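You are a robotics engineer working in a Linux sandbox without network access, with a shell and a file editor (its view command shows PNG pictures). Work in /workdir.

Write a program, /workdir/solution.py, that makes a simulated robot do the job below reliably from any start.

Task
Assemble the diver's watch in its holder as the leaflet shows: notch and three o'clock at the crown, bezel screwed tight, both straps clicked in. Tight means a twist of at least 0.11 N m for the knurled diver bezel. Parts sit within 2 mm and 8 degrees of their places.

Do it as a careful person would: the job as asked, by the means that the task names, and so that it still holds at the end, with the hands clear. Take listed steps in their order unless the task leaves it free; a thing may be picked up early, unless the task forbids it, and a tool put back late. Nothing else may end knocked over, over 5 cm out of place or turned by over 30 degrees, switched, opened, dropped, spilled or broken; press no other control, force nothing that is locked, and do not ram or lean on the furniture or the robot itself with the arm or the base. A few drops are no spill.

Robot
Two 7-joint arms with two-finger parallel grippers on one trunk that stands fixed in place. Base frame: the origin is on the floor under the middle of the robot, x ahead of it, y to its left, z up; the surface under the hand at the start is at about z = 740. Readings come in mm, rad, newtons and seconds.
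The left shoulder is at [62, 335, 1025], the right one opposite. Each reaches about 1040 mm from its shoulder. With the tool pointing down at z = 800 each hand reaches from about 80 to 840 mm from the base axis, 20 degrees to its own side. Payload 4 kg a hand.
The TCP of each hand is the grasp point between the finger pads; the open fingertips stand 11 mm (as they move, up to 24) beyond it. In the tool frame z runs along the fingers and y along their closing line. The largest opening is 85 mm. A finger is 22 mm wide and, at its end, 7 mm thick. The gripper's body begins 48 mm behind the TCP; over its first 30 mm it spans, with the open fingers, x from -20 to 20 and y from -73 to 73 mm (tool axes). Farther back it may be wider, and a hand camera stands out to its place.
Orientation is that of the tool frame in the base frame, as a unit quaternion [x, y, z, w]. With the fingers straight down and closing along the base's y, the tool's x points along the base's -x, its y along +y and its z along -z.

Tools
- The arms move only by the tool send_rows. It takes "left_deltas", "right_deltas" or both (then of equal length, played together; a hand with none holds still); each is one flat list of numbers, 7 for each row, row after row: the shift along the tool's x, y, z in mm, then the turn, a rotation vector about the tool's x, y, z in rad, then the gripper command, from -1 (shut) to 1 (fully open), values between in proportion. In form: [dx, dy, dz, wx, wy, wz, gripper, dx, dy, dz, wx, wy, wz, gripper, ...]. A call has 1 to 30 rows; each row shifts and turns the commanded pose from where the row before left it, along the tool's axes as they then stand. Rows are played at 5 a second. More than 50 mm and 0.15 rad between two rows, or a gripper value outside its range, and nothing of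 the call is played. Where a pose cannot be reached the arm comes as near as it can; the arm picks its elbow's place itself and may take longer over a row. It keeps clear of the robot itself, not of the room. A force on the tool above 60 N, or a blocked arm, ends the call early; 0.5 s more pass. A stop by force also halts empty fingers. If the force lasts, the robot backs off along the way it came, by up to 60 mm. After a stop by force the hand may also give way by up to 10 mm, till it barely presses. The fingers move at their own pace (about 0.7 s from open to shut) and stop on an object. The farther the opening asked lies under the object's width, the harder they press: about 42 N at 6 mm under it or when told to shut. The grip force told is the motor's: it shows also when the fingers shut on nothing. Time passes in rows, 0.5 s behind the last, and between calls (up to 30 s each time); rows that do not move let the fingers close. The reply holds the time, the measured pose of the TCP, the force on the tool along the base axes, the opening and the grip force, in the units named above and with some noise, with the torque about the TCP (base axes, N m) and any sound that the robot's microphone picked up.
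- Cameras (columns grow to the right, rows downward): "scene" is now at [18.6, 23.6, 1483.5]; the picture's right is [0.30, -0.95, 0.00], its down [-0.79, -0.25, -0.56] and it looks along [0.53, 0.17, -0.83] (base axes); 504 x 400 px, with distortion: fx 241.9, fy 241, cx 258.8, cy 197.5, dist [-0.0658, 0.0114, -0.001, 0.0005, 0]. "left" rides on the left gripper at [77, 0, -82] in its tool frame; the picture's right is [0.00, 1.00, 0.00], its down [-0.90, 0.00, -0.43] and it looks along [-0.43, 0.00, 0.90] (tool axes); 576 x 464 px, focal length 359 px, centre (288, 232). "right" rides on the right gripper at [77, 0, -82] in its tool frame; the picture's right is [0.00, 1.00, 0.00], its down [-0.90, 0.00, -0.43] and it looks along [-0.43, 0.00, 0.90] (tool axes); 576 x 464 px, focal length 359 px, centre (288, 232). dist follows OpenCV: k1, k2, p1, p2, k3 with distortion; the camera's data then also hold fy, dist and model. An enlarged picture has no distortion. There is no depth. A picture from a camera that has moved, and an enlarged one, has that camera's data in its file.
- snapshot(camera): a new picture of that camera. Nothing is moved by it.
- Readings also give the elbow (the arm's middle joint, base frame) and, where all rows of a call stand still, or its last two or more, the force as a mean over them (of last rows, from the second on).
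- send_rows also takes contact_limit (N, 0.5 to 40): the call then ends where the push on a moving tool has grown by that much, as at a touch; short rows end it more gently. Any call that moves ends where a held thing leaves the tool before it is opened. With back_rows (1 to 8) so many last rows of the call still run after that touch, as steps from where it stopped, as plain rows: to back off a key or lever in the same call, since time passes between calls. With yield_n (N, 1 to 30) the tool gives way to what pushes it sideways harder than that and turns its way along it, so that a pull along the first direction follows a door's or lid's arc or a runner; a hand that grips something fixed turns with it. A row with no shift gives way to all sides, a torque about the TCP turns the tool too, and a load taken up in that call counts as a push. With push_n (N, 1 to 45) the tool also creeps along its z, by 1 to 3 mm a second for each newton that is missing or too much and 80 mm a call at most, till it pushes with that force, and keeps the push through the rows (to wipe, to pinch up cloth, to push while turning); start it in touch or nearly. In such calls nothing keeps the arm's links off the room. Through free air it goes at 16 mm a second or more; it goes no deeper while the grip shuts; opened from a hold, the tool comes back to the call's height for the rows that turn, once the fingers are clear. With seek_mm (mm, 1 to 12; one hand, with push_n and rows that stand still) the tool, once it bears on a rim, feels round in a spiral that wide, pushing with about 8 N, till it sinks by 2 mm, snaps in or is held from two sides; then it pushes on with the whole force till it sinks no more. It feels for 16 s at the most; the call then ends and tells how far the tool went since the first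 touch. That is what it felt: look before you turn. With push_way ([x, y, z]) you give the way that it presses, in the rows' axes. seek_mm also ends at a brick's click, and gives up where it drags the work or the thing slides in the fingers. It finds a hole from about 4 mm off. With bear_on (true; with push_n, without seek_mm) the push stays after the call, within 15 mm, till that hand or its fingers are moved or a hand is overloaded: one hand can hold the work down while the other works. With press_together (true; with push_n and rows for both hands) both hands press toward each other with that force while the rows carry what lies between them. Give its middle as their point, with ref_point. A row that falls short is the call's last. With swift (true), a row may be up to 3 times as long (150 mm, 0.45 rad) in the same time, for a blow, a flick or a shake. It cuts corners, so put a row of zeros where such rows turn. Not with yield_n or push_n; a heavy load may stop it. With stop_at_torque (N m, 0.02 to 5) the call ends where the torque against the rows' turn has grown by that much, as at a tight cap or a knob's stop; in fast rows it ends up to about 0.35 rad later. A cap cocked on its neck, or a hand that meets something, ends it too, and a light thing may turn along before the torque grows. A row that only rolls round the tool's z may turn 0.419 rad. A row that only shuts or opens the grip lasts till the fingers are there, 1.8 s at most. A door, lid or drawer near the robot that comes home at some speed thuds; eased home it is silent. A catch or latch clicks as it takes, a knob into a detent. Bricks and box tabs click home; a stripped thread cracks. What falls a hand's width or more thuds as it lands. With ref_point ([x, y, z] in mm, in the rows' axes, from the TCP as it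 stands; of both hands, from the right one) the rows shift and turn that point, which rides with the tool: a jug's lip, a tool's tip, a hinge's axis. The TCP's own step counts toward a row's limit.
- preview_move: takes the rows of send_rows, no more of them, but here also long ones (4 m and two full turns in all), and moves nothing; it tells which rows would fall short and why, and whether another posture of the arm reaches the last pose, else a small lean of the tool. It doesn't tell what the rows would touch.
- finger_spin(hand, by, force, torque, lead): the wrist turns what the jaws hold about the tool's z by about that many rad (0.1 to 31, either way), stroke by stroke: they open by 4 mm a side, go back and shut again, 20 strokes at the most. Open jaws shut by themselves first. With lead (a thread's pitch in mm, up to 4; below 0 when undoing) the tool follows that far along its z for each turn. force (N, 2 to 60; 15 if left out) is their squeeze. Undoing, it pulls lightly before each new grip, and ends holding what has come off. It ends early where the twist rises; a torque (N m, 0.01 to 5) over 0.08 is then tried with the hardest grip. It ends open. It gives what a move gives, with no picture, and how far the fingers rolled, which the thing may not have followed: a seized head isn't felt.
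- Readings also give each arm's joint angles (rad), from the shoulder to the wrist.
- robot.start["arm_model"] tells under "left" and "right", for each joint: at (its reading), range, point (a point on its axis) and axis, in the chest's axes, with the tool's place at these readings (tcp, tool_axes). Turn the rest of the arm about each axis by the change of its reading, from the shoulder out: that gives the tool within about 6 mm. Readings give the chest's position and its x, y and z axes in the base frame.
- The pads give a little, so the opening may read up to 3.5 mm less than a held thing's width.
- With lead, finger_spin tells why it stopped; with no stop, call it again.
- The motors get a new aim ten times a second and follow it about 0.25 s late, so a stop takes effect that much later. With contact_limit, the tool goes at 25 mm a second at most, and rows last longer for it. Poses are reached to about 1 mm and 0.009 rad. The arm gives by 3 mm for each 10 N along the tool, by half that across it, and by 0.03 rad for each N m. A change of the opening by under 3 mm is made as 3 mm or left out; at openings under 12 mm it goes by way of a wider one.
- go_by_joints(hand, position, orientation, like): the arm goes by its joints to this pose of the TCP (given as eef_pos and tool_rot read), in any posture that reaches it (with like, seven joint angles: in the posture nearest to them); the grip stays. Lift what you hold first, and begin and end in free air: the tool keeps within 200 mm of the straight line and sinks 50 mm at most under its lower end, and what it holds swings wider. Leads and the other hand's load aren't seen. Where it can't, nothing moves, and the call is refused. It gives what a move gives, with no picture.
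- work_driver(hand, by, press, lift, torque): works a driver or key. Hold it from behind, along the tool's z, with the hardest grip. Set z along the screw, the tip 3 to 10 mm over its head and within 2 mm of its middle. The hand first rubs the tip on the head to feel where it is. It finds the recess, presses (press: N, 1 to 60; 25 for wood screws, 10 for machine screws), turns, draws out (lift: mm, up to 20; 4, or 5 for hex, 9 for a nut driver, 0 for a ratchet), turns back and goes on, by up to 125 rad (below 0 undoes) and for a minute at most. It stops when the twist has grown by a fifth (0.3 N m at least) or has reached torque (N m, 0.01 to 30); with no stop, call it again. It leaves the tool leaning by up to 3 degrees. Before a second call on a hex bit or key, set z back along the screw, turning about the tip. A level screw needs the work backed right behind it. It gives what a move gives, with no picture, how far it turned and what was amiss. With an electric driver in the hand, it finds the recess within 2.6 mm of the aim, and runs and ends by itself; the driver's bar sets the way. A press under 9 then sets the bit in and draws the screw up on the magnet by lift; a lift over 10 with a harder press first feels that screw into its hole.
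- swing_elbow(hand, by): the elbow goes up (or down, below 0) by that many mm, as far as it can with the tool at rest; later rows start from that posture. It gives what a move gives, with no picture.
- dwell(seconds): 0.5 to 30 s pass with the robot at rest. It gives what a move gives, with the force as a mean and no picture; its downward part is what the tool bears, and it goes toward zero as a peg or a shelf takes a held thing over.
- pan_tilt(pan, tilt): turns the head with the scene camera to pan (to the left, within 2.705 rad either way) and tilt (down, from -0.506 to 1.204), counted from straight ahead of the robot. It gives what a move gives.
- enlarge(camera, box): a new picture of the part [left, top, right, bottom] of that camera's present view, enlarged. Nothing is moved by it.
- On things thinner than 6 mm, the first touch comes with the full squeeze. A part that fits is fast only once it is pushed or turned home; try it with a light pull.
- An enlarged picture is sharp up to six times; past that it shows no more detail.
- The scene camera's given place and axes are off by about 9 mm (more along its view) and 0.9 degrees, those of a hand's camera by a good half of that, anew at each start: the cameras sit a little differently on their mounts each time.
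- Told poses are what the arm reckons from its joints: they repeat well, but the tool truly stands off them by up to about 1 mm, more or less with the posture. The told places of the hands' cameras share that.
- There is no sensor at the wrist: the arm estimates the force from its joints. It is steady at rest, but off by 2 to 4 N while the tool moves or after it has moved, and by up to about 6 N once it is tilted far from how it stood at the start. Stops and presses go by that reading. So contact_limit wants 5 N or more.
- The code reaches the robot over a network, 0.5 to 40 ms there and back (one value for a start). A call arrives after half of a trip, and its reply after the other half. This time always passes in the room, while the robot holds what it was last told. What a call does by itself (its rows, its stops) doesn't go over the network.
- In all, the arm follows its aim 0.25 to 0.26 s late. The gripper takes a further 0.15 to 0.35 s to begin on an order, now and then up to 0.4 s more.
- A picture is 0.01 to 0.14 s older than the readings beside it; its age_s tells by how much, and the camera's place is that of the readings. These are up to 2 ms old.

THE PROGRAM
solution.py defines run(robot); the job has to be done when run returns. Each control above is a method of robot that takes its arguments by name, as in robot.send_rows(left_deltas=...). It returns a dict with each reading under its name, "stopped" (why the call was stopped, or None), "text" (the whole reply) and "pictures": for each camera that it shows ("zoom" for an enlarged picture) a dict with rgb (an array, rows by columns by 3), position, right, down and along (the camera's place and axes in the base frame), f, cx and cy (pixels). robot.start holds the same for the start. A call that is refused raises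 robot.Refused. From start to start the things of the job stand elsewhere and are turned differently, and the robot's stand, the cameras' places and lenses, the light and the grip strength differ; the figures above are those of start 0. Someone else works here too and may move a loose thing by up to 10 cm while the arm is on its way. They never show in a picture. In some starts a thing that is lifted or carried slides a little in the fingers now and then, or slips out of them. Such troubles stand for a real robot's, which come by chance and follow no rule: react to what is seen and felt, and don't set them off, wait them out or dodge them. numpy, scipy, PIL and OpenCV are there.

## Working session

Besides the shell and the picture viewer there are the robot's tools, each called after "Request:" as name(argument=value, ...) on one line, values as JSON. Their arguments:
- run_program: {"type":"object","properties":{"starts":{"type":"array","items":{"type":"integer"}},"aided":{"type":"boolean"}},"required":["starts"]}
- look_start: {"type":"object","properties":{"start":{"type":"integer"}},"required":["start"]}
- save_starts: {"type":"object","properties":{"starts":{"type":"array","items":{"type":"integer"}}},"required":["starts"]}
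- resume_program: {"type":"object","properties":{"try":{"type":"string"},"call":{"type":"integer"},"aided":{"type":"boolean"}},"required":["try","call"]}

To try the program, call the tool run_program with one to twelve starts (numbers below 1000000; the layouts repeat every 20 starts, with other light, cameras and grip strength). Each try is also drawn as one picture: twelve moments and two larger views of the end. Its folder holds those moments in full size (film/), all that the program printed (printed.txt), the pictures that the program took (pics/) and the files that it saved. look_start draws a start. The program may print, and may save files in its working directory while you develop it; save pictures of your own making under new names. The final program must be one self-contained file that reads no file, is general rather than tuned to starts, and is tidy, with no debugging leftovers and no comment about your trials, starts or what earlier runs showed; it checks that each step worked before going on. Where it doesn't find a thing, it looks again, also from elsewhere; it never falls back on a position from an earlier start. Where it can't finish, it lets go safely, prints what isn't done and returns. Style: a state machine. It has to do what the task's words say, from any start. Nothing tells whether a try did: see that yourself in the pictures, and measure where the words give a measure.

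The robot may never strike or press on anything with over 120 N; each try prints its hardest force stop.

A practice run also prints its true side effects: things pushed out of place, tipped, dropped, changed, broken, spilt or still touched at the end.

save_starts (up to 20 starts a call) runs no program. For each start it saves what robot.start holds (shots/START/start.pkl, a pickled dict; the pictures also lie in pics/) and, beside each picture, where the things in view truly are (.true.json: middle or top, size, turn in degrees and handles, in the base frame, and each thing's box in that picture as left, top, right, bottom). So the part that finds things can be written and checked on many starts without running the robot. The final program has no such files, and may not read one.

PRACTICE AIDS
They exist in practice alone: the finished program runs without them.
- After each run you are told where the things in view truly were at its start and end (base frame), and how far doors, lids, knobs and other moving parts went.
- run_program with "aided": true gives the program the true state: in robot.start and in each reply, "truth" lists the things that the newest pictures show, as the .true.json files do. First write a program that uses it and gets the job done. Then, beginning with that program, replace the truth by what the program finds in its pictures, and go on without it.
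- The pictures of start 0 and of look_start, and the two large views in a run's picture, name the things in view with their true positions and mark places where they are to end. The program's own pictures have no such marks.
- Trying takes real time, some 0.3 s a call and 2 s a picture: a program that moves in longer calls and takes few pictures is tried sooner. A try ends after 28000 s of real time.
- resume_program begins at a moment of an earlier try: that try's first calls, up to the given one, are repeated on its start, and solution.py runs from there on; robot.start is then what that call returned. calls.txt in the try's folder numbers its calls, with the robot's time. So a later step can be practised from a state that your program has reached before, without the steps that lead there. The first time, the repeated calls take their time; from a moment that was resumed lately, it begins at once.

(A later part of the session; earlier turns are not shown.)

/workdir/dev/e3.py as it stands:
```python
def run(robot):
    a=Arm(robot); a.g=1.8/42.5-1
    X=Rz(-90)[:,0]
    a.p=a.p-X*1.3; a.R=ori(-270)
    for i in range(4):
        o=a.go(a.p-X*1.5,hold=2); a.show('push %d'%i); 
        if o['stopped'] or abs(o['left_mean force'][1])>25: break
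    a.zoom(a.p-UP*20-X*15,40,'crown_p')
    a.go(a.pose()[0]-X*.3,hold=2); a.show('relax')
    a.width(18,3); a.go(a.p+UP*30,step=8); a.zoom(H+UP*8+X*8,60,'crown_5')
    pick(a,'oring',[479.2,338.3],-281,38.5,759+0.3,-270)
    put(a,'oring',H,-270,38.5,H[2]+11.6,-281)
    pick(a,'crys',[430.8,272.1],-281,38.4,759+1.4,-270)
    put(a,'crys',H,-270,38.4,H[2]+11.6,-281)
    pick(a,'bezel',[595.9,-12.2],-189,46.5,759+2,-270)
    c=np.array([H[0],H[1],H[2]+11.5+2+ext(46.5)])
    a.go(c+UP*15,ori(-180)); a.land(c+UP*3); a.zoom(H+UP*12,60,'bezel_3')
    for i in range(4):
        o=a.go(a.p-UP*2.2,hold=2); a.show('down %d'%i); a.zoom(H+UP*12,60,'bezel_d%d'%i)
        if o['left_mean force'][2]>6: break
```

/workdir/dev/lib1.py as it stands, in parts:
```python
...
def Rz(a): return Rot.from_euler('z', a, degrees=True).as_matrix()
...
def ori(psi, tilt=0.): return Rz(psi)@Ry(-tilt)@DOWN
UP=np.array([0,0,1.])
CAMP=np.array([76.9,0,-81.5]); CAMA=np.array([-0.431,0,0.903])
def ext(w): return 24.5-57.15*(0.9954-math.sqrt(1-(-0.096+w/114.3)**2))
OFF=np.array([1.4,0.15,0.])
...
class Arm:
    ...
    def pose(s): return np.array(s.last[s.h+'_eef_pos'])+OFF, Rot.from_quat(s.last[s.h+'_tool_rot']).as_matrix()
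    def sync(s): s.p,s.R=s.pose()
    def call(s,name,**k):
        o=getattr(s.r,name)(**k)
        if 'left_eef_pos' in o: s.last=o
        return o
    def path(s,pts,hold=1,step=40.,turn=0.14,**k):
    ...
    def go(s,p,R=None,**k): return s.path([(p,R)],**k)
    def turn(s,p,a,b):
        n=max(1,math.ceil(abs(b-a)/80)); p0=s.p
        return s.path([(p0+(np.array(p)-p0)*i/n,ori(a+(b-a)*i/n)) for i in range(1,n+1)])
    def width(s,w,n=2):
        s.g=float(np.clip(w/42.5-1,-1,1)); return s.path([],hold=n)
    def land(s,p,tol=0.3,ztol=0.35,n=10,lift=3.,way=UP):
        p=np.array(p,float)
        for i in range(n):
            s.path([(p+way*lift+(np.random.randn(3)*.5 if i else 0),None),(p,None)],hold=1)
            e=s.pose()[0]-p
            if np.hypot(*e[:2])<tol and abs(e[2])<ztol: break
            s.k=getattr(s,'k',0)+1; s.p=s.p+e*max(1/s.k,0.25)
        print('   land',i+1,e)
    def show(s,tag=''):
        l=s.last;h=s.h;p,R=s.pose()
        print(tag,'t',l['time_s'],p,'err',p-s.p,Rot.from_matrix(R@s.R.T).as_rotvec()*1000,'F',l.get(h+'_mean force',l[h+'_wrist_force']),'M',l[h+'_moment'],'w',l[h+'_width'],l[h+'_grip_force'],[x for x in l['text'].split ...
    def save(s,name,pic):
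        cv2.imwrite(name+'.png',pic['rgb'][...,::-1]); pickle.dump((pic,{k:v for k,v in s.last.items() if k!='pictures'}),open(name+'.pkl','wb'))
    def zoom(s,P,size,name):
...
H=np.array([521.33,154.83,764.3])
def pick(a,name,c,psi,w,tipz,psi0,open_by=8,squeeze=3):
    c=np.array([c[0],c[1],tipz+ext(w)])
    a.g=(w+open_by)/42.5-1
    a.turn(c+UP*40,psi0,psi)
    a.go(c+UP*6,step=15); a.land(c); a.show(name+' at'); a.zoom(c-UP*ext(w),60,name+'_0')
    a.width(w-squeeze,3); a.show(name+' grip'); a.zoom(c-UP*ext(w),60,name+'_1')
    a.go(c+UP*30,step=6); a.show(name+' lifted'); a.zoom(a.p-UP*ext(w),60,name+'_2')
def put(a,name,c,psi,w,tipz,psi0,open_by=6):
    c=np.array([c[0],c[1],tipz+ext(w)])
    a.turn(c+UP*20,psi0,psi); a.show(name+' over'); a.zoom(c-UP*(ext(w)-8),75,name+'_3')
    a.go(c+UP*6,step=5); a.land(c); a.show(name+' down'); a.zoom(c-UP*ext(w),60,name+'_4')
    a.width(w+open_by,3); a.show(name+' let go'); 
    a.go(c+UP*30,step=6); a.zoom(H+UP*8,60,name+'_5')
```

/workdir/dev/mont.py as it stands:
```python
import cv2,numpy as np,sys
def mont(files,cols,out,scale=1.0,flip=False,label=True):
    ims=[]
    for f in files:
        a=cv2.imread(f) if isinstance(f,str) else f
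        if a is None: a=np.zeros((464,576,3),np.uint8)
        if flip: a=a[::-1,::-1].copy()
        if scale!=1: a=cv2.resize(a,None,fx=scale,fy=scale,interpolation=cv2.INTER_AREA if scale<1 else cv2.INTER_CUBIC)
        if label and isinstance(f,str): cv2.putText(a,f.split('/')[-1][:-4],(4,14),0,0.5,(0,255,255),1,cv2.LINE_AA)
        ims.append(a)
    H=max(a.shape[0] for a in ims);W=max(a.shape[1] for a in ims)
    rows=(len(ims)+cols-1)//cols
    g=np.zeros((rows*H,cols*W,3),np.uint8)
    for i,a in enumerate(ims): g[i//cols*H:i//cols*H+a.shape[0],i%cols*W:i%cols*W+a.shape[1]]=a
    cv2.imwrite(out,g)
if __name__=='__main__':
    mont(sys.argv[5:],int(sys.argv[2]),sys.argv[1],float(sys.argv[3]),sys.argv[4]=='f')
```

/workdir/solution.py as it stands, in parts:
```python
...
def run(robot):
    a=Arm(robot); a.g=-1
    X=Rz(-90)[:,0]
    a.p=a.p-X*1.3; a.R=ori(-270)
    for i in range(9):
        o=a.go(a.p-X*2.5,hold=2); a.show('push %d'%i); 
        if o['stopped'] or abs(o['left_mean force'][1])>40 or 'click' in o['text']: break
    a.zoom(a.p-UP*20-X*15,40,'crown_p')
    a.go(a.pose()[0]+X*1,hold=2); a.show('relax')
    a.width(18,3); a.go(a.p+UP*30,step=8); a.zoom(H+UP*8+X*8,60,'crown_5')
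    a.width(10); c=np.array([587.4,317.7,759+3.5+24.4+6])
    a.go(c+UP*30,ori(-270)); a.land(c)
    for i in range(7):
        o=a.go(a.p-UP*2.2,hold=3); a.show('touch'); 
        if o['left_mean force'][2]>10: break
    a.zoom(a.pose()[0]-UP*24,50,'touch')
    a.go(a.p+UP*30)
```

```bash
cd /workdir/dev; cat > e5.py <<'E'
def run(robot):
    a=Arm(robot); a.g=-1
    X=Rz(-90)[:,0]
    a.p=a.p-X*0.3; a.R=ori(-270)
    a.width(18,3); a.go(a.p+UP*40,step=8); a.zoom(H+UP*8+X*8,60,'crown_5')
    K=H+X*25+UP*5
    a.turn(K+UP*80,-270,-180)
    R=ori(-180,-25.5); a.g=1; a.go(K-R@CAMA*130-R@CAMP,R,hold=2); a.zoom(K,24,'crown_top')
    a.turn(K+UP*120,-180,-10)
    a.go(K+[-45,0,50],ori(-5,45),hold=2); a.zoom(K,22,'crown_side')
    a.go(K+UP*120,ori(-10))
    L=np.array([833,199,873.])
    a.go([640,150,900],ori(-3,70),hold=2)
    o=a.call('snapshot',camera='left'); a.save('leaf',o['pictures']['left'])
E
cat lib1.py e5.py > ../solution.py; cd ..; python3 -c "
import cv2
a=cv2.imread('runs/004_start0/panel10.png')[::-1,::-1]
cv2.imwrite('pics/b.png',cv2.resize(a[170:300,190:330],None,fx=7,fy=7,interpolation=cv2.INTER_CUBIC))"
```

```text
(no output)
```

Request:
resume_program(try="011_start0", call=146, aided=true)

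```text
start 0: the program ran to its end; ended at 178 s after 12 calls; force stops 0; side effects: none; picture: runs/014_start0/film.png
truly, at the start (base frame, mm): steel diver case middle [610.0, 238.0, 765.0], turned -101.0 degrees; notched casing ring middle [586.0, 318.0, 761.0], turned -101.0 degrees; blue dial movement middle [518.0, 255.0, 763.0], turned -101.0 degrees; stemmed diver crown middle [607.0, 64.0, 763.0], turned -99.0 degrees; orange dial ring middle [478.0, 338.0, 760.0], turned -101.0 degrees; knurled diver bezel middle [595.0, -12.0, 763.0], turned -99.0 degrees; short diver strap middle [470.0, 81.0, 762.0], turned -99.0 degrees; long diver strap middle [456.0, 10.0, 761.0], turned -99.0 degrees; case parts board middle [530.0, 290.0, 750.0], turned -101.0 degrees; strap parts board middle [507.0, 38.0, 752.0], turned -99.0 degrees; clock battery middle [407.0, -227.0, 761.0], turned -90.0 degrees; blue dial pan middle [570.0, -330.0, 760.0], turned -90.0 degrees; rubber shaft washer middle [407.0, -305.0, 760.0], turned -90.0 degrees; dial rest middle [570.0, -330.0, 746.0], turned -90.0 degrees; leaflet middle [833.0, 199.0, 873.0], turned -95.0 degrees; washer board middle [407.0, -315.0, 750.0], turned -90.0 degrees
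truly, at the end (base frame, mm): steel diver case middle [520.0, 156.0, 770.0], turned -90.0 degrees; blue dial movement middle [520.0, 156.0, 770.0], turned -89.0 degrees; stemmed diver crown middle [520.0, 136.0, 768.0], turned -90.0 degrees; knurled diver bezel middle [595.0, -12.0, 763.0], turned -99.0 degrees; short diver strap middle [470.0, 81.0, 762.0], turned -99.0 degrees; long diver strap middle [456.0, 10.0, 761.0], turned -99.0 degrees; leaflet middle [833.0, 199.0, 873.0], turned -95.0 degrees; strap parts board middle [507.0, 38.0, 752.0], turned -99.0 degrees; case parts board middle [530.0, 290.0, 750.0], turned -101.0 degrees; brass shaft washer middle [407.0, -360.0, 760.0], turned -90.0 degrees; rubber shaft washer middle [407.0, -305.0, 760.0], turned -90.0 degrees; knurled shaft nut middle [407.0, -415.0, 762.0], turned -90.0 degrees; washer board middle [407.0, -315.0, 750.0], turned -90.0 degrees; clock battery middle [407.0, -227.0, 761.0], turned -90.0 degrees; blue dial pan middle [570.0, -330.0, 760.0], turned -90.0 degrees; wooden clock case middle [579.0, -515.0, 751.0], turned -90.0 degrees
       steel diver case [520.0, 156.0, 770.0] -90.0 0 [764.0, 775.0]
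       blue dial movement [520.0, 156.0, 770.0] -89.0 0 [766.0, 773.0]
       stemmed diver crown [520.0, 136.0, 768.0] -90.0 5 [763.0, 774.0]
       steel diver case [520.0, 156.0, 770.0] -90.0 0 [764.0, 775.0]
       notched casing ring [520.0, 156.0, 768.0] -90.0 0 [766.0, 771.0]
       blue dial movement [520.0, 156.0, 770.0] -89.0 0 [766.0, 773.0]
       stemmed diver crown [520.0, 136.0, 768.0] -90.0 5 [763.0, 774.0]
       steel diver case [520.0, 156.0, 770.0] -90.0 0 [764.0, 775.0]
       blue dial movement [520.0, 156.0, 770.0] -89.0 0 [766.0, 773.0]
       stemmed diver crown [520.0, 136.0, 768.0] -90.0 5 [763.0, 774.0]
```

View /workdir/pics/b.png

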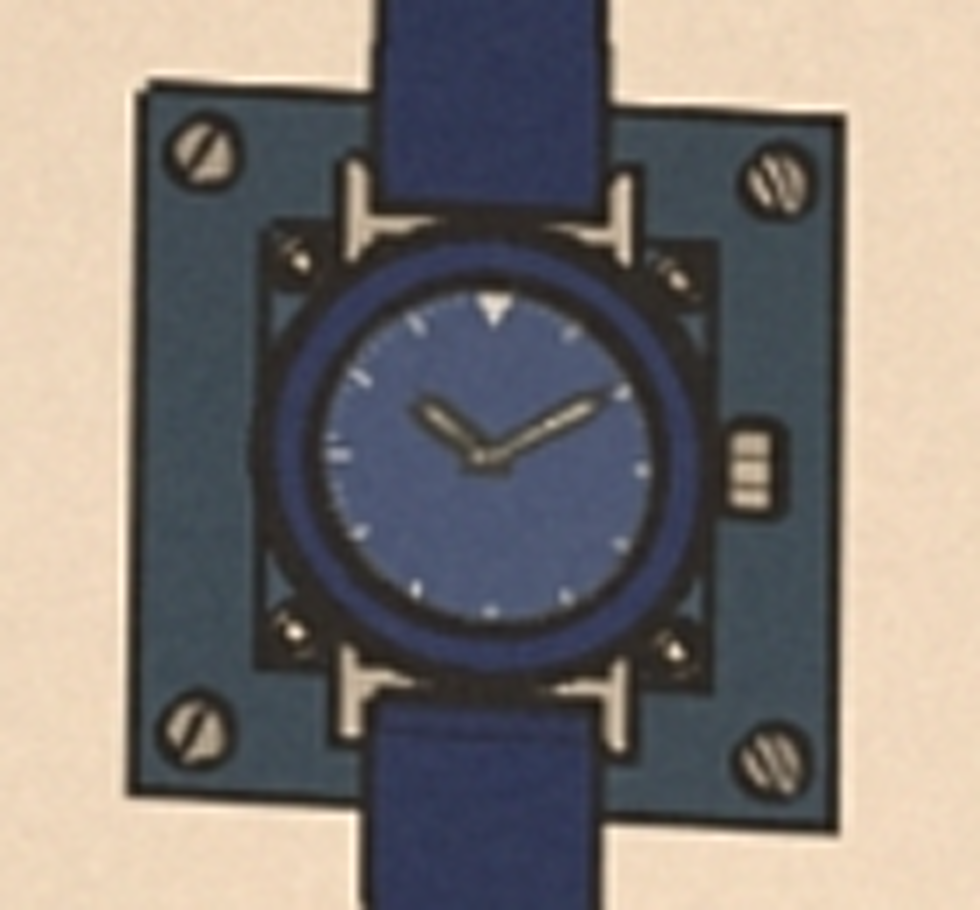

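```bash
cd /workdir; R=runs/014_start0; python3 dev/mont.py pics/a.png 3 1 f $R/crown_{5,top,side}.png
```

```text
(no output)
```

View /workdir/pics/a.png

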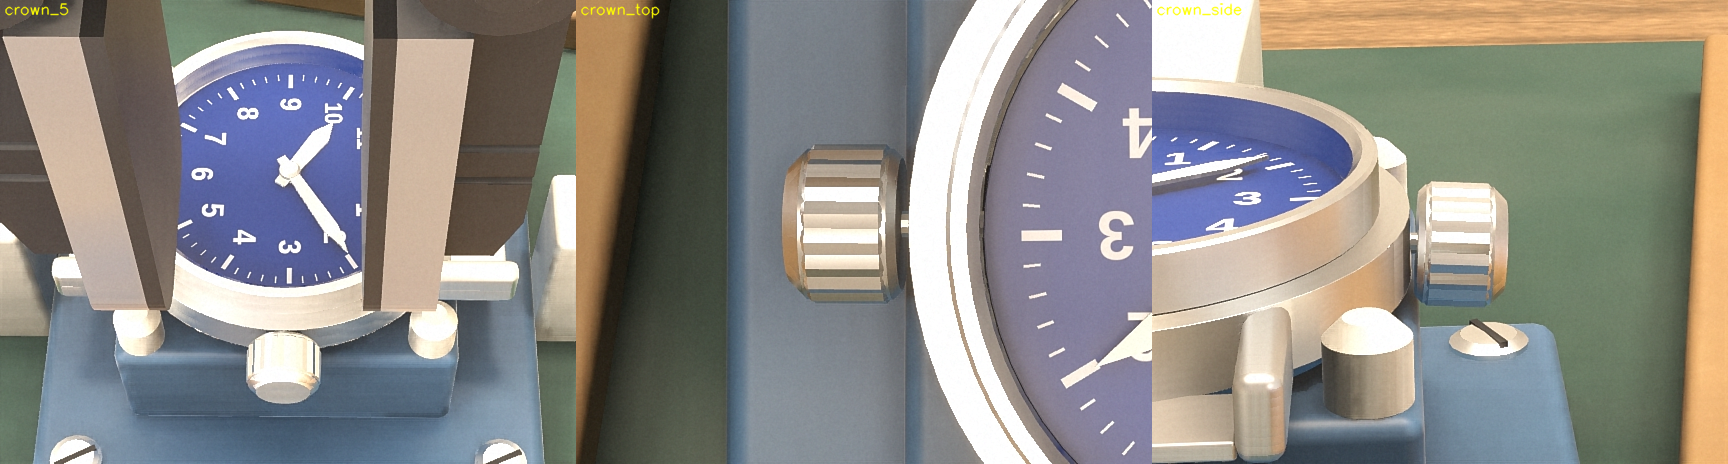

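```bash
cd /workdir/dev; sed -i 's/def ext(w): return 24.5-/def ext(w): return 23.8-/' lib1.py; cat > e6.py <<'E'
def run(robot):
    a=Arm(robot); a.R=ori(-270)
    pick(a,'oring',[479.2,338.3],-281,38.5,759-0.8,-270)
    put(a,'oring',H+[0,.5,0],-270,38.5,H[2]+11.8,-281)
    pick(a,'crys',[430.8,272.1],-281,38.4,759+0.3,-270)
    put(a,'crys',H+[0,.5,0],-270,38.4,H[2]+11.8,-281)
    pick(a,'bezel',[595.9,-12.2],-279,46.5,759+2.6,-270)
    c=np.array([H[0],H[1]+.5,H[2]+11.5+2.6+ext(46.5)])
    a.go(c+UP*15,ori(-270)); a.land(c+UP*3); a.zoom(H+UP*12,60,'bezel_3')
    for i in range(5):
        o=a.go(a.p-UP*2.2,hold=2); a.show('down %d'%i); a.zoom(H+UP*12,60,'bezel_d%d'%i)
        if o['left_mean force'][2]>4: break
    o=a.call('finger_spin',hand='left',by=12,force=20,torque=0.2,lead=0.75); print(o['text']); a.sync()
    a.go(a.p+UP*30); a.zoom(H+UP*12,70,'bezel_5')
E
cat lib1.py e6.py > ../solution.py
```

```text
(no output)
```

Request:
resume_program(try="014_start0", call=149, aided=true)

```text
start 0: the program ran to its end; ended at 267 s after 56 calls; force stops 0; side effects: none; picture: runs/015_start0/film.png
truly, at the start (base frame, mm): steel diver case middle [610.0, 238.0, 765.0], turned -101.0 degrees; notched casing ring middle [586.0, 318.0, 761.0], turned -101.0 degrees; blue dial movement middle [518.0, 255.0, 763.0], turned -101.0 degrees; stemmed diver crown middle [607.0, 64.0, 763.0], turned -99.0 degrees; orange dial ring middle [478.0, 338.0, 760.0], turned -101.0 degrees; knurled diver bezel middle [595.0, -12.0, 763.0], turned -99.0 degrees; short diver strap middle [470.0, 81.0, 762.0], turned -99.0 degrees; long diver strap middle [456.0, 10.0, 761.0], turned -99.0 degrees; case parts board middle [530.0, 290.0, 750.0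], turned -101.0 degrees; strap parts board middle [507.0, 38.0, 752.0], turned -99.0 degrees; clock battery middle [407.0, -227.0, 761.0], turned -90.0 degrees; blue dial pan middle [570.0, -330.0, 760.0], turned -90.0 degrees; rubber shaft washer middle [407.0, -305.0, 760.0], turned -90.0 degrees; dial rest middle [570.0, -330.0, 746.0], turned -90.0 degrees; leaflet middle [833.0, 199.0, 873.0], turned -95.0 degrees; washer board middle [407.0, -315.0, 750.0], turned -90.0 degrees
truly, at the end (base frame, mm): steel diver case middle [520.0, 155.0, 770.0], turned -93.0 degrees; blue dial movement middle [520.0, 155.0, 770.0], turned -93.0 degrees; stemmed diver crown middle [519.0, 133.0, 768.0], turned -89.0 degrees; orange dial ring middle [519.0, 155.0, 773.0], turned -94.0 degrees; thick diver crystal middle [519.0, 155.0, 775.0], turned -93.0 degrees; knurled diver bezel middle [520.0, 155.0, 775.0], turned -55.0 degrees; short diver strap middle [470.0, 81.0, 762.0], turned -99.0 degrees; long diver strap middle [456.0, 10.0, 761.0], turned -99.0 degrees; strap parts board middle [507.0, 38.0, 752.0], turned -99.0 degrees; case parts board middle [530.0, 290.0, 750.0], turned -101.0 degrees; brass shaft washer middle [407.0, -360.0, 760.0], turned -90.0 degrees; rubber shaft washer middle [407.0, -305.0, 760.0], turned -90.0 degrees; knurled shaft nut middle [407.0, -415.0, 762.0], turned -90.0 degrees; washer board middle [407.0, -315.0, 750.0], turned -90.0 degrees; leaflet middle [833.0, 199.0, 873.0], turned -95.0 degrees; clock battery middle [407.0, -227.0, 761.0], turned -90.0 degrees
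76.0] -89.0 0 [774.0, 777.0]
       knurled diver bezel [520.0, 155.0, 781.0] -90.0 0 [777.0, 784.0]
down 1 t 204.4 [521.4  155.25 798.5 ] err [ 0.07 -0.08  0.27] [ 5.66 -2.83 -0.  ] F [0.96, 0.51, 1.04] M [-0.13, 0.14, -0.04] w 46.3 20.6 []
       steel diver case [520.0, 156.0, 770.0] -90.0 0 [764.0, 775.0]
       blue dial movement [520.0, 156.0, 770.0] -89.0 0 [766.0, 773.0]
       stemmed diver crown [520.0, 136.0, 768.0] -90.0 9 [763.0, 774.0]
       orange dial ring [520.0, 156.0, 773.0] -90.0 0 [772.0, 774.0]
       thick diver crystal [520.0, 156.0, 776.0] -89.0 0 [774.0, 777.0]
       knurled diver bezel [520.0, 155.0, 779.0] -90.0 0 [775.0, 782.0]
down 2 t 205.5 [521.5  155.35 798.  ] err [0.17 0.02 1.97] [ 7.07 -1.41  1.41] F [0.04, 1.07, 4.01] M [-0.1, 0.13, -0.02] w 46.3 20.6 []
       steel diver case [520.0, 156.0, 770.0] -90.0 0 [764.0, 776.0]
       blue dial movement [520.0, 156.0, 770.0] -89.0 0 [766.0, 773.0]
       stemmed diver crown [520.0, 136.0, 768.0] -90.0 9 [763.0, 774.0]
       orange dial ring [520.0, 156.0, 773.0] -90.0 0 [772.0, 774.0]
       thick diver crystal [520.0, 156.0, 776.0] -89.0 0 [774.0, 777.0]
       knurled diver bezel [520.0, 155.0, 778.0] -90.0 1 [774.0, 782.0]
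time_s: 266.2
left_eef_pos: [519.3, 155.3, 794.3]
left_tool_rot: [0.876, -0.482, -0.003, -0.007]
left_wrist_force: [0.7, -0.4, 0.3]
left_mean force: [0.67, -0.42, 0.42]
left_moment: [-0.02, 0.08, -0.06]
left_width: 69.7
left_grip_force: 0.1
left_joint angles: [0.25, 0.749, -0.194, 1.667, 0.215, 0.752, 0.456]
left_elbow: [338.1, 264.9, 1334.0]
right_eef_pos: [398.9, -350.2, 1050.3]
right_tool_rot: [0.0, 1.0, 0.0, 0.001]
right_wrist_force: [0.8, -0.1, 0.0]
right_mean force: [0.79, -0.02, -0.05]
right_moment: [-0.06, 0.02, -0.09]
right_width: 85.3
right_grip_force: 0.0
right_joint angles: [-0.831, 0.159, -0.885, 1.735, 0.127, 1.306, 3.061]
right_elbow: [95.9, -380.9, 1440.9]
chest position: [0.0, -0.0, 1024.8]
chest axes: [[1.0, 0.0, 0.0], [0.0, 1.0, 0.0], [0.0, 0.0, 1.0]]
head pan, tilt: [0.307, 0.977]
fingers rolled: 12.008
strokes: 6
       steel diver case [520.0, 155.0, 770.0] -93.0 0 [764.0, 775.0]
       blue dial movement [520.0, 155.0, 770.0] -93.0 0 [766.0, 773.0]
       stemmed diver crown [519.0, 133.0, 768.0] -89.0 9 [762.0, 774.0]
       orange dial ring [519.0, 155.0, 773.0] -94.0 0 [772.0, 774.0]
       thick diver crystal [519.0, 155.0, 775.0] -93.0 0 [774.0, 777.0]
       knurled diver bezel [520.0, 155.0, 775.0] -55.0 0 [771.0, 778.0]
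```

```bash
cd /workdir; R=runs/015_start0; cat $R/printed.txt | grep -v -e strap -e 'diver case' -e 'notched' -e 'dial mov' | cut -c1-200 | head -50; tail -5 $R/calls.txt; python3 dev/mont.py pics/a.png 5 0.66 n $R/oring_{1,2,3,4,5}.png $R/crys_{1,2,3,4,5}.png $R/bezel_{1,3,d1,d2,5}.png
```

```text
   land 3 [-0.2  -0.15 -0.08]
oring at t 163.7 [479.   338.15 780.5 ] err [-0.2  -0.15 -0.08] [ 9.72 -2.36  2.22] F [1.6, -0.4, 0.3] M [-0.06, 0.28, 0.01] w 46.3 0.1 []
       orange dial ring [478.0, 338.0, 760.0] -101.0 0 [759.0, 761.0]
oring grip t 165.5 [479.1  337.95 780.7 ] err [-0.1  -0.35  0.12] [ 2.54 -3.09  2.22] F [1.79, -0.04, 0.25] M [-0.14, 0.33, 0.03] w 37.7 20.5 []
       orange dial ring [478.0, 338.0, 760.0] -101.0 0 [759.0, 761.0]
oring lifted t 167.2 [479.5  338.25 810.7 ] err [ 0.3  -0.05  0.12] [ 2.54 -3.09  2.22] F [0.9, -0.2, -0.3] M [0.02, 0.06, -0.1] w 37.7 20.2 []
       orange dial ring [478.0, 338.0, 790.0] -101.0 0 [789.0, 791.0]
oring over t 169.1 [521.5  155.25 817.7 ] err [ 0.17 -0.08 -0.78] [ 1.41  1.41 -2.83] F [1.1, -1.1, -0.4] M [0.21, 0.19, -0.08] w 37.7 20.1 []
       stemmed diver crown [520.0, 136.0, 768.0] -90.0 5 [763.0, 774.0]
       orange dial ring [520.0, 155.0, 797.0] -90.0 0 [796.0, 798.0]
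   land 2 [0.27 0.02 0.02]
oring down t 172.6 [521.6  155.35 798.5 ] err [0.27 0.02 0.02] [ 4.24  1.41 -2.83] F [0.5, -0.2, 0.1] M [0.06, 0.09, 0.0] w 37.7 20.1 []
       stemmed diver crown [520.0, 136.0, 768.0] -90.0 6 [763.0, 774.0]
       orange dial ring [520.0, 156.0, 778.0] -90.0 0 [777.0, 779.0]
oring let go t 174.2 [521.6  155.35 798.5 ] err [0.27 0.02 0.02] [ 4.24  1.41 -2.83] F [0.47, -0.21, 0.15] M [0.06, 0.09, 0.0] w 43.9 0.0 []
       stemmed diver crown [520.0, 136.0, 768.0] -90.0 7 [763.0, 774.0]
       orange dial ring [520.0, 156.0, 773.0] -90.0 0 [772.0, 774.0]
   land 1 [-0.1   0.05 -0.29]
crys at t 179.8 [430.7  272.15 781.4 ] err [-0.1   0.05 -0.29] [ 5.63 -0.54 -2.14] F [1.2, 0.1, 2.2] M [-0.05, 0.21, -0.14] w 47.3 0.0 []
       thick diver crystal [430.0, 272.0, 761.0] -101.0 0 [759.0, 762.0]
crys grip t 181.3 [430.7  272.15 781.6 ] err [-0.1   0.05 -0.09] [ 5.63 -0.54 -2.14] F [1.07, 0.02, 2.2] M [-0.05, 0.22, -0.14] w 38.5 20.4 []
       thick diver crystal [429.0, 272.0, 761.0] -101.0 1 [759.0, 763.0]
crys lifted t 183.1 [431.1  272.35 811.8 ] err [0.3  0.25 0.11] [ 5.63 -0.54 -2.14] F [-0.6, -0.7, -0.9] M [0.05, -0.06, -0.11] w 38.5 20.2 []
       thick diver crystal [430.0, 272.0, 791.0] -101.0 1 [789.0, 793.0]
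crys over t 184.8 [520.7  154.95 818.3 ] err [-0.63 -0.38 -0.19] [ 5.65  0.   -1.41] F [1.0, -0.6, 0.5] M [0.07, 0.13, -0.03] w 38.5 20.3 []
       stemmed diver crown [520.0, 136.0, 768.0] -90.0 7 [763.0, 774.0]
       orange dial ring [520.0, 156.0, 773.0] -90.0 0 [772.0, 774.0]
       thick diver crystal [519.0, 155.0, 798.0] -90.0 1 [796.0, 799.0]
   land 1 [-0.03  0.02 -0.09]
crys down t 187.2 [521.3  155.35 798.4 ] err [-0.03  0.02 -0.09] [ 5.65  0.   -1.41] F [0.3, 0.0, 1.0] M [-0.16, -0.02, 0.03] w 38.5 19.9 []
       stemmed diver crown [520.0, 136.0, 768.0] -90.0 9 [763.0, 774.0]
       orange dial ring [520.0, 156.0, 773.0] -90.0 0 [772.0, 774.0]
       thick diver crystal [520.0, 155.0, 778.0] -90.0 1 [776.0, 780.0]
crys let go t 188.7 [521.3  155.35 798.4 ] err [-0.03  0.02 -0.09] [ 5.65  0.   -1.41] F [0.14, 0.08, -0.03] M [-0.13, 0.0, 0.03] w 44.7 0.2 []
       stemmed diver crown [520.0, 136.0, 768.0] -90.0 9 [763.0, 774.0]
       orange dial ring [520.0, 156.0, 773.0] -90.0 0 [772.0, 774.0]
       thick diver crystal [520.0, 156.0, 776.0] -89.0 0 [774.0, 777.0]
   land 2 [ 0.2   0.15 -0.33]
bezel at t 195.7 [596.1  -12.05 782.5 ] err [ 0.2   0.15 -0.33] [ 4.12 -1.74  1.37] F [0.4, -0.5, 0.9] M [-0.03, 0.09, -0.08] w 54.9 0.0 []
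       knurled diver bezel [595.0, -12.0, 763.0] -99.0 0 [759.0, 766.0]
bezel grip t 197.4 [596.2  -12.55 782.7 ] err [ 0.3  -0.35 -0.13] [ 4.12 -1.74  1.37] F [0.35, -0.55, 0.9] M [-0.02, 0.08, -0.07] w 46.3 20.2 []
       knurled diver bezel [595.0, -12.0, 763.0] -99.0 0 [759.0, 766.0]
bezel lifted t 199.1 [596.7  -12.25 812.5 ] err [ 0.8  -0.05 -0.33] [ 4.12 -1.74  1.37] F [0.6, 0.2, -1.0] M [-0.01, 0.14, -0.17] w 46.3 20.5 []
       knurled diver bezel [595.0, -12.0, 793.0] -99.0 0 [789.0, 796.0]
   land 1 [ 0.07 -0.18 -0.13]
       stemmed diver crown [520.0, 136.0, 768.0] -90.0 9 [763.0, 774.0]
       orange dial ring [520.0, 156.0, 773.0] -90.0 0 [772.0, 774.0]
       thick diver crystal [520.0, 156.0, 776.0] -89.0 0 [774.0, 777.0]
       knurled diver bezel [520.0, 155.0, 783.0] -90.0 0 [779.0, 786.0]
down 0 t 203.2 [521.5  155.05 800.4 ] err [ 0.17 -0.28 -0.03] [ 5.66 -2.83 -0.  ] F [1.23, 0.58, 1.13] M [-0.14, 0.2, -0.02] w 46.3 20.6 []
201 205.5 s send_rows
202 205.5 s enlarge
203 266.2 s finger_spin
204 267.1 s send_rows
205 267.1 s enlarge
```

View /workdir/pics/a.png

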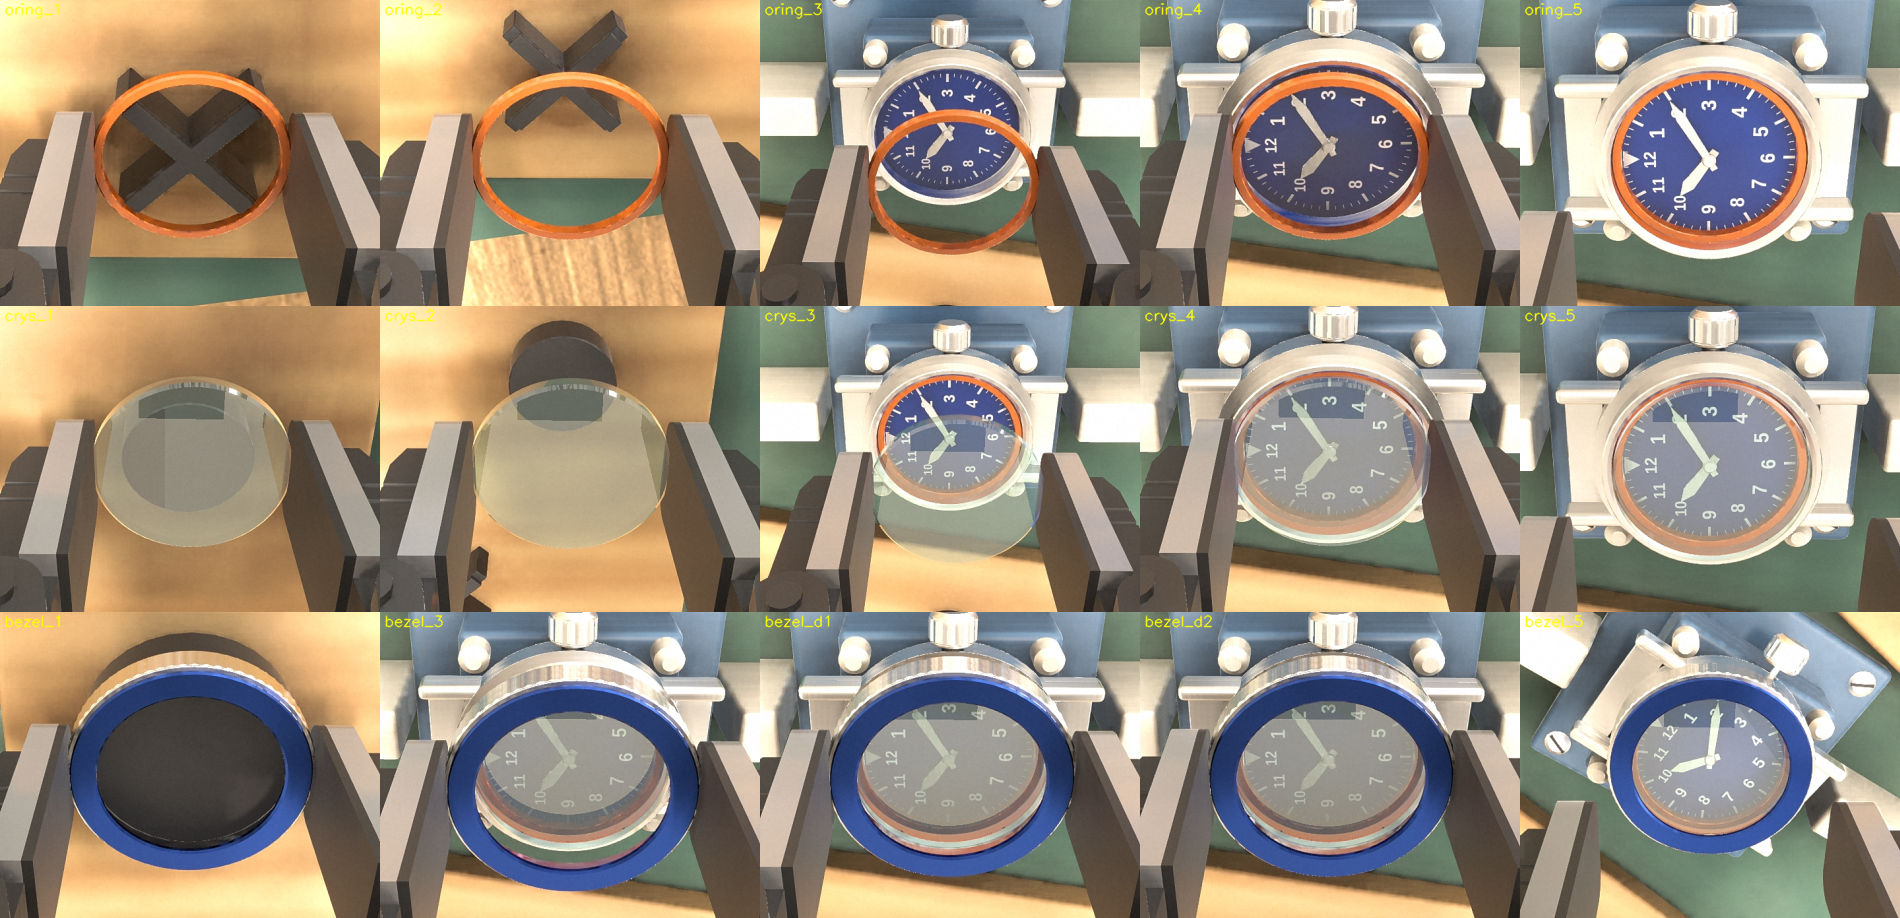

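```bash
cd /workdir/dev; cat > e7.py <<'E'
def run(robot):
    a=Arm(robot); a.R=ori(-270); a.g=43.5/42.5-1; a.p=a.p-UP*2
    for i in range(2):
        o=a.go(a.p-UP*2.2,hold=2); a.show('down %d'%i); a.zoom(H+UP*12,60,'bezel_d%d'%i)
    a.go(a.pose()[0]); a.width(56,3); 
    c=np.array([H[0],H[1]+.3,H[2]+10.8+ext(46.5)])
    a.land(c); a.zoom(H+UP*12,60,'bezel_r')
    for i in range(5):
        o=a.call('finger_spin',hand='left',by=4,force=15,torque=0.2,lead=0.3); a.sync(); a.show('spin'); print({k:v for k,v in o.items() if not k.startswith(('left','right','chest','head','text','truth'))})
        a.zoom(H+UP*12,70,'bezel_s%d'%i)
        if o['stopped'] or 'twist' in o['text']: break
    a.go(a.p+UP*30); a.zoom(H+UP*12,70,'bezel_5')
E
cat lib1.py e7.py > ../solution.py
```

```text
(no output)
```

Request:
resume_program(try="015_start0", call=202, aided=true)

```text
start 0: the program ran to its end; ended at 256 s after 16 calls; force stops 0; side effects: none; picture: runs/016_start0/film.png
truly, at the start (base frame, mm): steel diver case middle [610.0, 238.0, 765.0], turned -101.0 degrees; notched casing ring middle [586.0, 318.0, 761.0], turned -101.0 degrees; blue dial movement middle [518.0, 255.0, 763.0], turned -101.0 degrees; stemmed diver crown middle [607.0, 64.0, 763.0], turned -99.0 degrees; orange dial ring middle [478.0, 338.0, 760.0], turned -101.0 degrees; knurled diver bezel middle [595.0, -12.0, 763.0], turned -99.0 degrees; short diver strap middle [470.0, 81.0, 762.0], turned -99.0 degrees; long diver strap middle [456.0, 10.0, 761.0], turned -99.0 degrees; case parts board middle [530.0, 290.0, 750.0], turned -101.0 degrees; strap parts board middle [507.0, 38.0, 752.0], turned -99.0 degrees; clock battery middle [407.0, -227.0, 761.0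], turned -90.0 degrees; blue dial pan middle [570.0, -330.0, 760.0], turned -90.0 degrees; rubber shaft washer middle [407.0, -305.0, 760.0], turned -90.0 degrees; dial rest middle [570.0, -330.0, 746.0], turned -90.0 degrees; leaflet middle [833.0, 199.0, 873.0], turned -95.0 degrees; washer board middle [407.0, -315.0, 750.0], turned -90.0 degrees
truly, at the end (base frame, mm): steel diver case middle [521.0, 155.0, 770.0], turned -89.0 degrees; blue dial movement middle [521.0, 155.0, 770.0], turned -87.0 degrees; stemmed diver crown middle [521.0, 133.0, 768.0], turned -87.0 degrees; orange dial ring middle [521.0, 155.0, 773.0], turned -88.0 degrees; thick diver crystal middle [521.0, 156.0, 776.0], turned -90.0 degrees; knurled diver bezel middle [521.0, 155.0, 775.0], turned -53.0 degrees; short diver strap middle [470.0, 81.0, 762.0], turned -99.0 degrees; long diver strap middle [456.0, 10.0, 761.0], turned -99.0 degrees; strap parts board middle [507.0, 38.0, 752.0], turned -99.0 degrees; case parts board middle [530.0, 290.0, 750.0], turned -101.0 degrees; brass shaft washer middle [407.0, -360.0, 760.0], turned -90.0 degrees; rubber shaft washer middle [407.0, -305.0, 760.0], turned -90.0 degrees; knurled shaft nut middle [407.0, -415.0, 762.0], turned -90.0 degrees; washer board middle [407.0, -315.0, 750.0], turned -90.0 degrees; leaflet middle [833.0, 199.0, 873.0], turned -95.0 degrees; clock battery middle [407.0, -227.0, 761.0], turned -90.0 degrees
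4.0]
       orange dial ring [520.0, 155.0, 773.0] -91.0 0 [772.0, 774.0]
       thick diver crystal [520.0, 156.0, 775.0] -90.0 0 [774.0, 777.0]
       knurled diver bezel [520.0, 155.0, 776.0] -90.0 0 [772.0, 780.0]
   land 3 [0.27 0.02 0.27]
       steel diver case [520.0, 155.0, 770.0] -90.0 0 [764.0, 775.0]
       blue dial movement [520.0, 155.0, 770.0] -90.0 0 [766.0, 773.0]
       stemmed diver crown [520.0, 134.0, 768.0] -89.0 9 [762.0, 774.0]
       orange dial ring [520.0, 155.0, 773.0] -91.0 0 [772.0, 774.0]
       thick diver crystal [520.0, 156.0, 776.0] -90.0 0 [774.0, 777.0]
       knurled diver bezel [520.0, 155.0, 776.0] -90.0 0 [772.0, 780.0]
spin t 234.0 [520.7  154.85 797.  ] err [0. 0. 0.] [0. 0. 0.] F [0.08, -0.91, 0.15] M [0.09, 0.0, -0.1] w 69.2 0.1 ['fingers rolled: 3.997', 'strokes: 3']
{'stopped': None, 'time_s': 234.0, 'fingers rolled': 3.997, 'strokes': 3, 'pictures': {}}
       steel diver case [520.0, 155.0, 770.0] -92.0 0 [764.0, 775.0]
       blue dial movement [520.0, 155.0, 770.0] -91.0 0 [766.0, 773.0]
       stemmed diver crown [519.0, 134.0, 768.0] -90.0 9 [762.0, 774.0]
       orange dial ring [520.0, 155.0, 773.0] -92.0 0 [772.0, 774.0]
       thick diver crystal [520.0, 155.0, 776.0] -91.0 0 [774.0, 777.0]
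       knurled diver bezel [520.0, 155.0, 776.0] 40.0 0 [772.0, 779.0]
spin t 254.7 [519.8  153.65 802.3 ] err [0. 0. 0.] [0. 0. 0.] F [-0.52, 0.24, -0.12] M [-0.17, -0.09, -0.06] w 0.0 33.0 ['fingers rolled: 1.571', 'strokes: 2', 'stopped: the grip shut on nothing']
{'stopped': 'the grip shut on nothing', 'time_s': 254.7, 'fingers rolled': 1.571, 'strokes': 2, 'pictures': {}}
       steel diver case [521.0, 155.0, 770.0] -89.0 0 [764.0, 775.0]
       blue dial movement [521.0, 155.0, 770.0] -87.0 0 [766.0, 773.0]
       stemmed diver crown [521.0, 133.0, 768.0] -87.0 10 [762.0, 774.0]
       orange dial ring [521.0, 155.0, 773.0] -88.0 0 [772.0, 774.0]
       thick diver crystal [521.0, 156.0, 776.0] -90.0 0 [774.0, 777.0]
       knurled diver bezel [521.0, 155.0, 775.0] -53.0 0 [772.0, 779.0]
       steel diver case [521.0, 155.0, 770.0] -89.0 0 [764.0, 775.0]
       blue dial movement [521.0, 155.0, 770.0] -87.0 0 [766.0, 773.0]
       stemmed diver crown [521.0, 133.0, 768.0] -87.0 10 [762.0, 774.0]
       orange dial ring [521.0, 155.0, 773.0] -88.0 0 [772.0, 774.0]
       thick diver crystal [521.0, 156.0, 776.0] -90.0 0 [774.0, 777.0]
       knurled diver bezel [521.0, 155.0, 775.0] -53.0 0 [772.0, 779.0]
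```

```bash
cd /workdir; R=$(ls -d runs/* | tail -1); cat $R/printed.txt | grep -v -e strap -e 'orange' -e 'notched' -e 'dial mov' -e crystal | cut -c1-330; tail -12 $R/calls.txt; python3 dev/mont.py pics/a.png 4 0.7 n $R/bezel_{d1,r,s?,5}.png
```

```text
down 0 t 206.6 [521.5  155.25 795.9 ] err [0.1 0.1 2.1] [ 4.24 -4.24 -0.  ] F [-0.55, 0.14, 4.6] M [-0.04, 0.13, 0.01] w 46.3 20.9 []
       steel diver case [520.0, 155.0, 770.0] -90.0 0 [764.0, 776.0]
       stemmed diver crown [520.0, 134.0, 768.0] -89.0 10 [762.0, 774.0]
       knurled diver bezel [520.0, 155.0, 776.0] -90.0 0 [772.0, 780.0]
down 1 t 207.8 [521.7  155.25 795.8 ] err [0.3 0.1 4.2] [ 4.24 -4.24 -0.  ] F [-1.69, 0.58, 8.51] M [-0.01, 0.18, 0.01] w 46.3 20.1 []
       steel diver case [520.0, 155.0, 770.0] -90.0 0 [764.0, 776.0]
       stemmed diver crown [520.0, 134.0, 768.0] -89.0 10 [762.0, 774.0]
       knurled diver bezel [520.0, 155.0, 776.0] -90.0 0 [772.0, 780.0]
   land 3 [0.27 0.02 0.27]
       steel diver case [520.0, 155.0, 770.0] -90.0 0 [764.0, 775.0]
       stemmed diver crown [520.0, 134.0, 768.0] -89.0 9 [762.0, 774.0]
       knurled diver bezel [520.0, 155.0, 776.0] -90.0 0 [772.0, 780.0]
spin t 234.0 [520.7  154.85 797.  ] err [0. 0. 0.] [0. 0. 0.] F [0.08, -0.91, 0.15] M [0.09, 0.0, -0.1] w 69.2 0.1 ['fingers rolled: 3.997', 'strokes: 3']
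{'stopped': None, 'time_s': 234.0, 'fingers rolled': 3.997, 'strokes': 3, 'pictures': {}}
       steel diver case [520.0, 155.0, 770.0] -92.0 0 [764.0, 775.0]
       stemmed diver crown [519.0, 134.0, 768.0] -90.0 9 [762.0, 774.0]
       knurled diver bezel [520.0, 155.0, 776.0] 40.0 0 [772.0, 779.0]
spin t 254.7 [519.8  153.65 802.3 ] err [0. 0. 0.] [0. 0. 0.] F [-0.52, 0.24, -0.12] M [-0.17, -0.09, -0.06] w 0.0 33.0 ['fingers rolled: 1.571', 'strokes: 2', 'stopped: the grip shut on nothing']
{'stopped': 'the grip shut on nothing', 'time_s': 254.7, 'fingers rolled': 1.571, 'strokes': 2, 'pictures': {}}
       steel diver case [521.0, 155.0, 770.0] -89.0 0 [764.0, 775.0]
       stemmed diver crown [521.0, 133.0, 768.0] -87.0 10 [762.0, 774.0]
       knurled diver bezel [521.0, 155.0, 775.0] -53.0 0 [772.0, 779.0]
       steel diver case [521.0, 155.0, 770.0] -89.0 0 [764.0, 775.0]
       stemmed diver crown [521.0, 133.0, 768.0] -87.0 10 [762.0, 774.0]
       knurled diver bezel [521.0, 155.0, 775.0] -53.0 0 [772.0, 779.0]
207 208.7 s send_rows
208 210.2 s send_rows
209 211.3 s send_rows
210 212.4 s send_rows
211 213.5 s send_rows
212 213.5 s enlarge
213 234.0 s finger_spin
214 234.1 s enlarge
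215 254.7 s finger_spin
216 254.7 s enlarge
217 256.1 s send_rows
218 256.1 s enlarge
```

```bash
cd /workdir/dev; cat > e8.py <<'E'
def run(robot):
    a=Arm(robot); a.R=ori(-270); a.g=43.5/42.5-1; a.p=a.p-UP*4.2
    a.go(a.pose()[0]); a.width(54,3)
    c=np.array([H[0],H[1],H[2]+8.6+ext(46.5)])
    for i in range(12):
        a.go(c+UP*3,ori(-222)); a.land(c); a.width(43,3); a.show('grip %d'%i)
        o=a.path([(c-UP*.2,ori(-318))],turn=0.1,hold=2,stop_at_torque=0.2); a.show('turned')
        a.zoom(H+UP*12,60,'bezel_s%d'%i)
        if o['stopped']:
            p,R=a.pose(); psi=math.degrees(math.atan2(-R[0,1],R[1,1])); print('psi',psi)
            for k in range(1,14):
                a.go(c,ori(psi-k*1.5),hold=3); a.show('more %d'%k)
                if 'crack' in a.last['text']: break
            a.zoom(H+UP*12,60,'bezel_e')
            break
        a.width(54,2)
    a.width(54,2)
    a.go(a.p+UP*30); a.zoom(H+UP*12,70,'bezel_5')
E
cat lib1.py e8.py > ../solution.py
```

```text
(no output)
```

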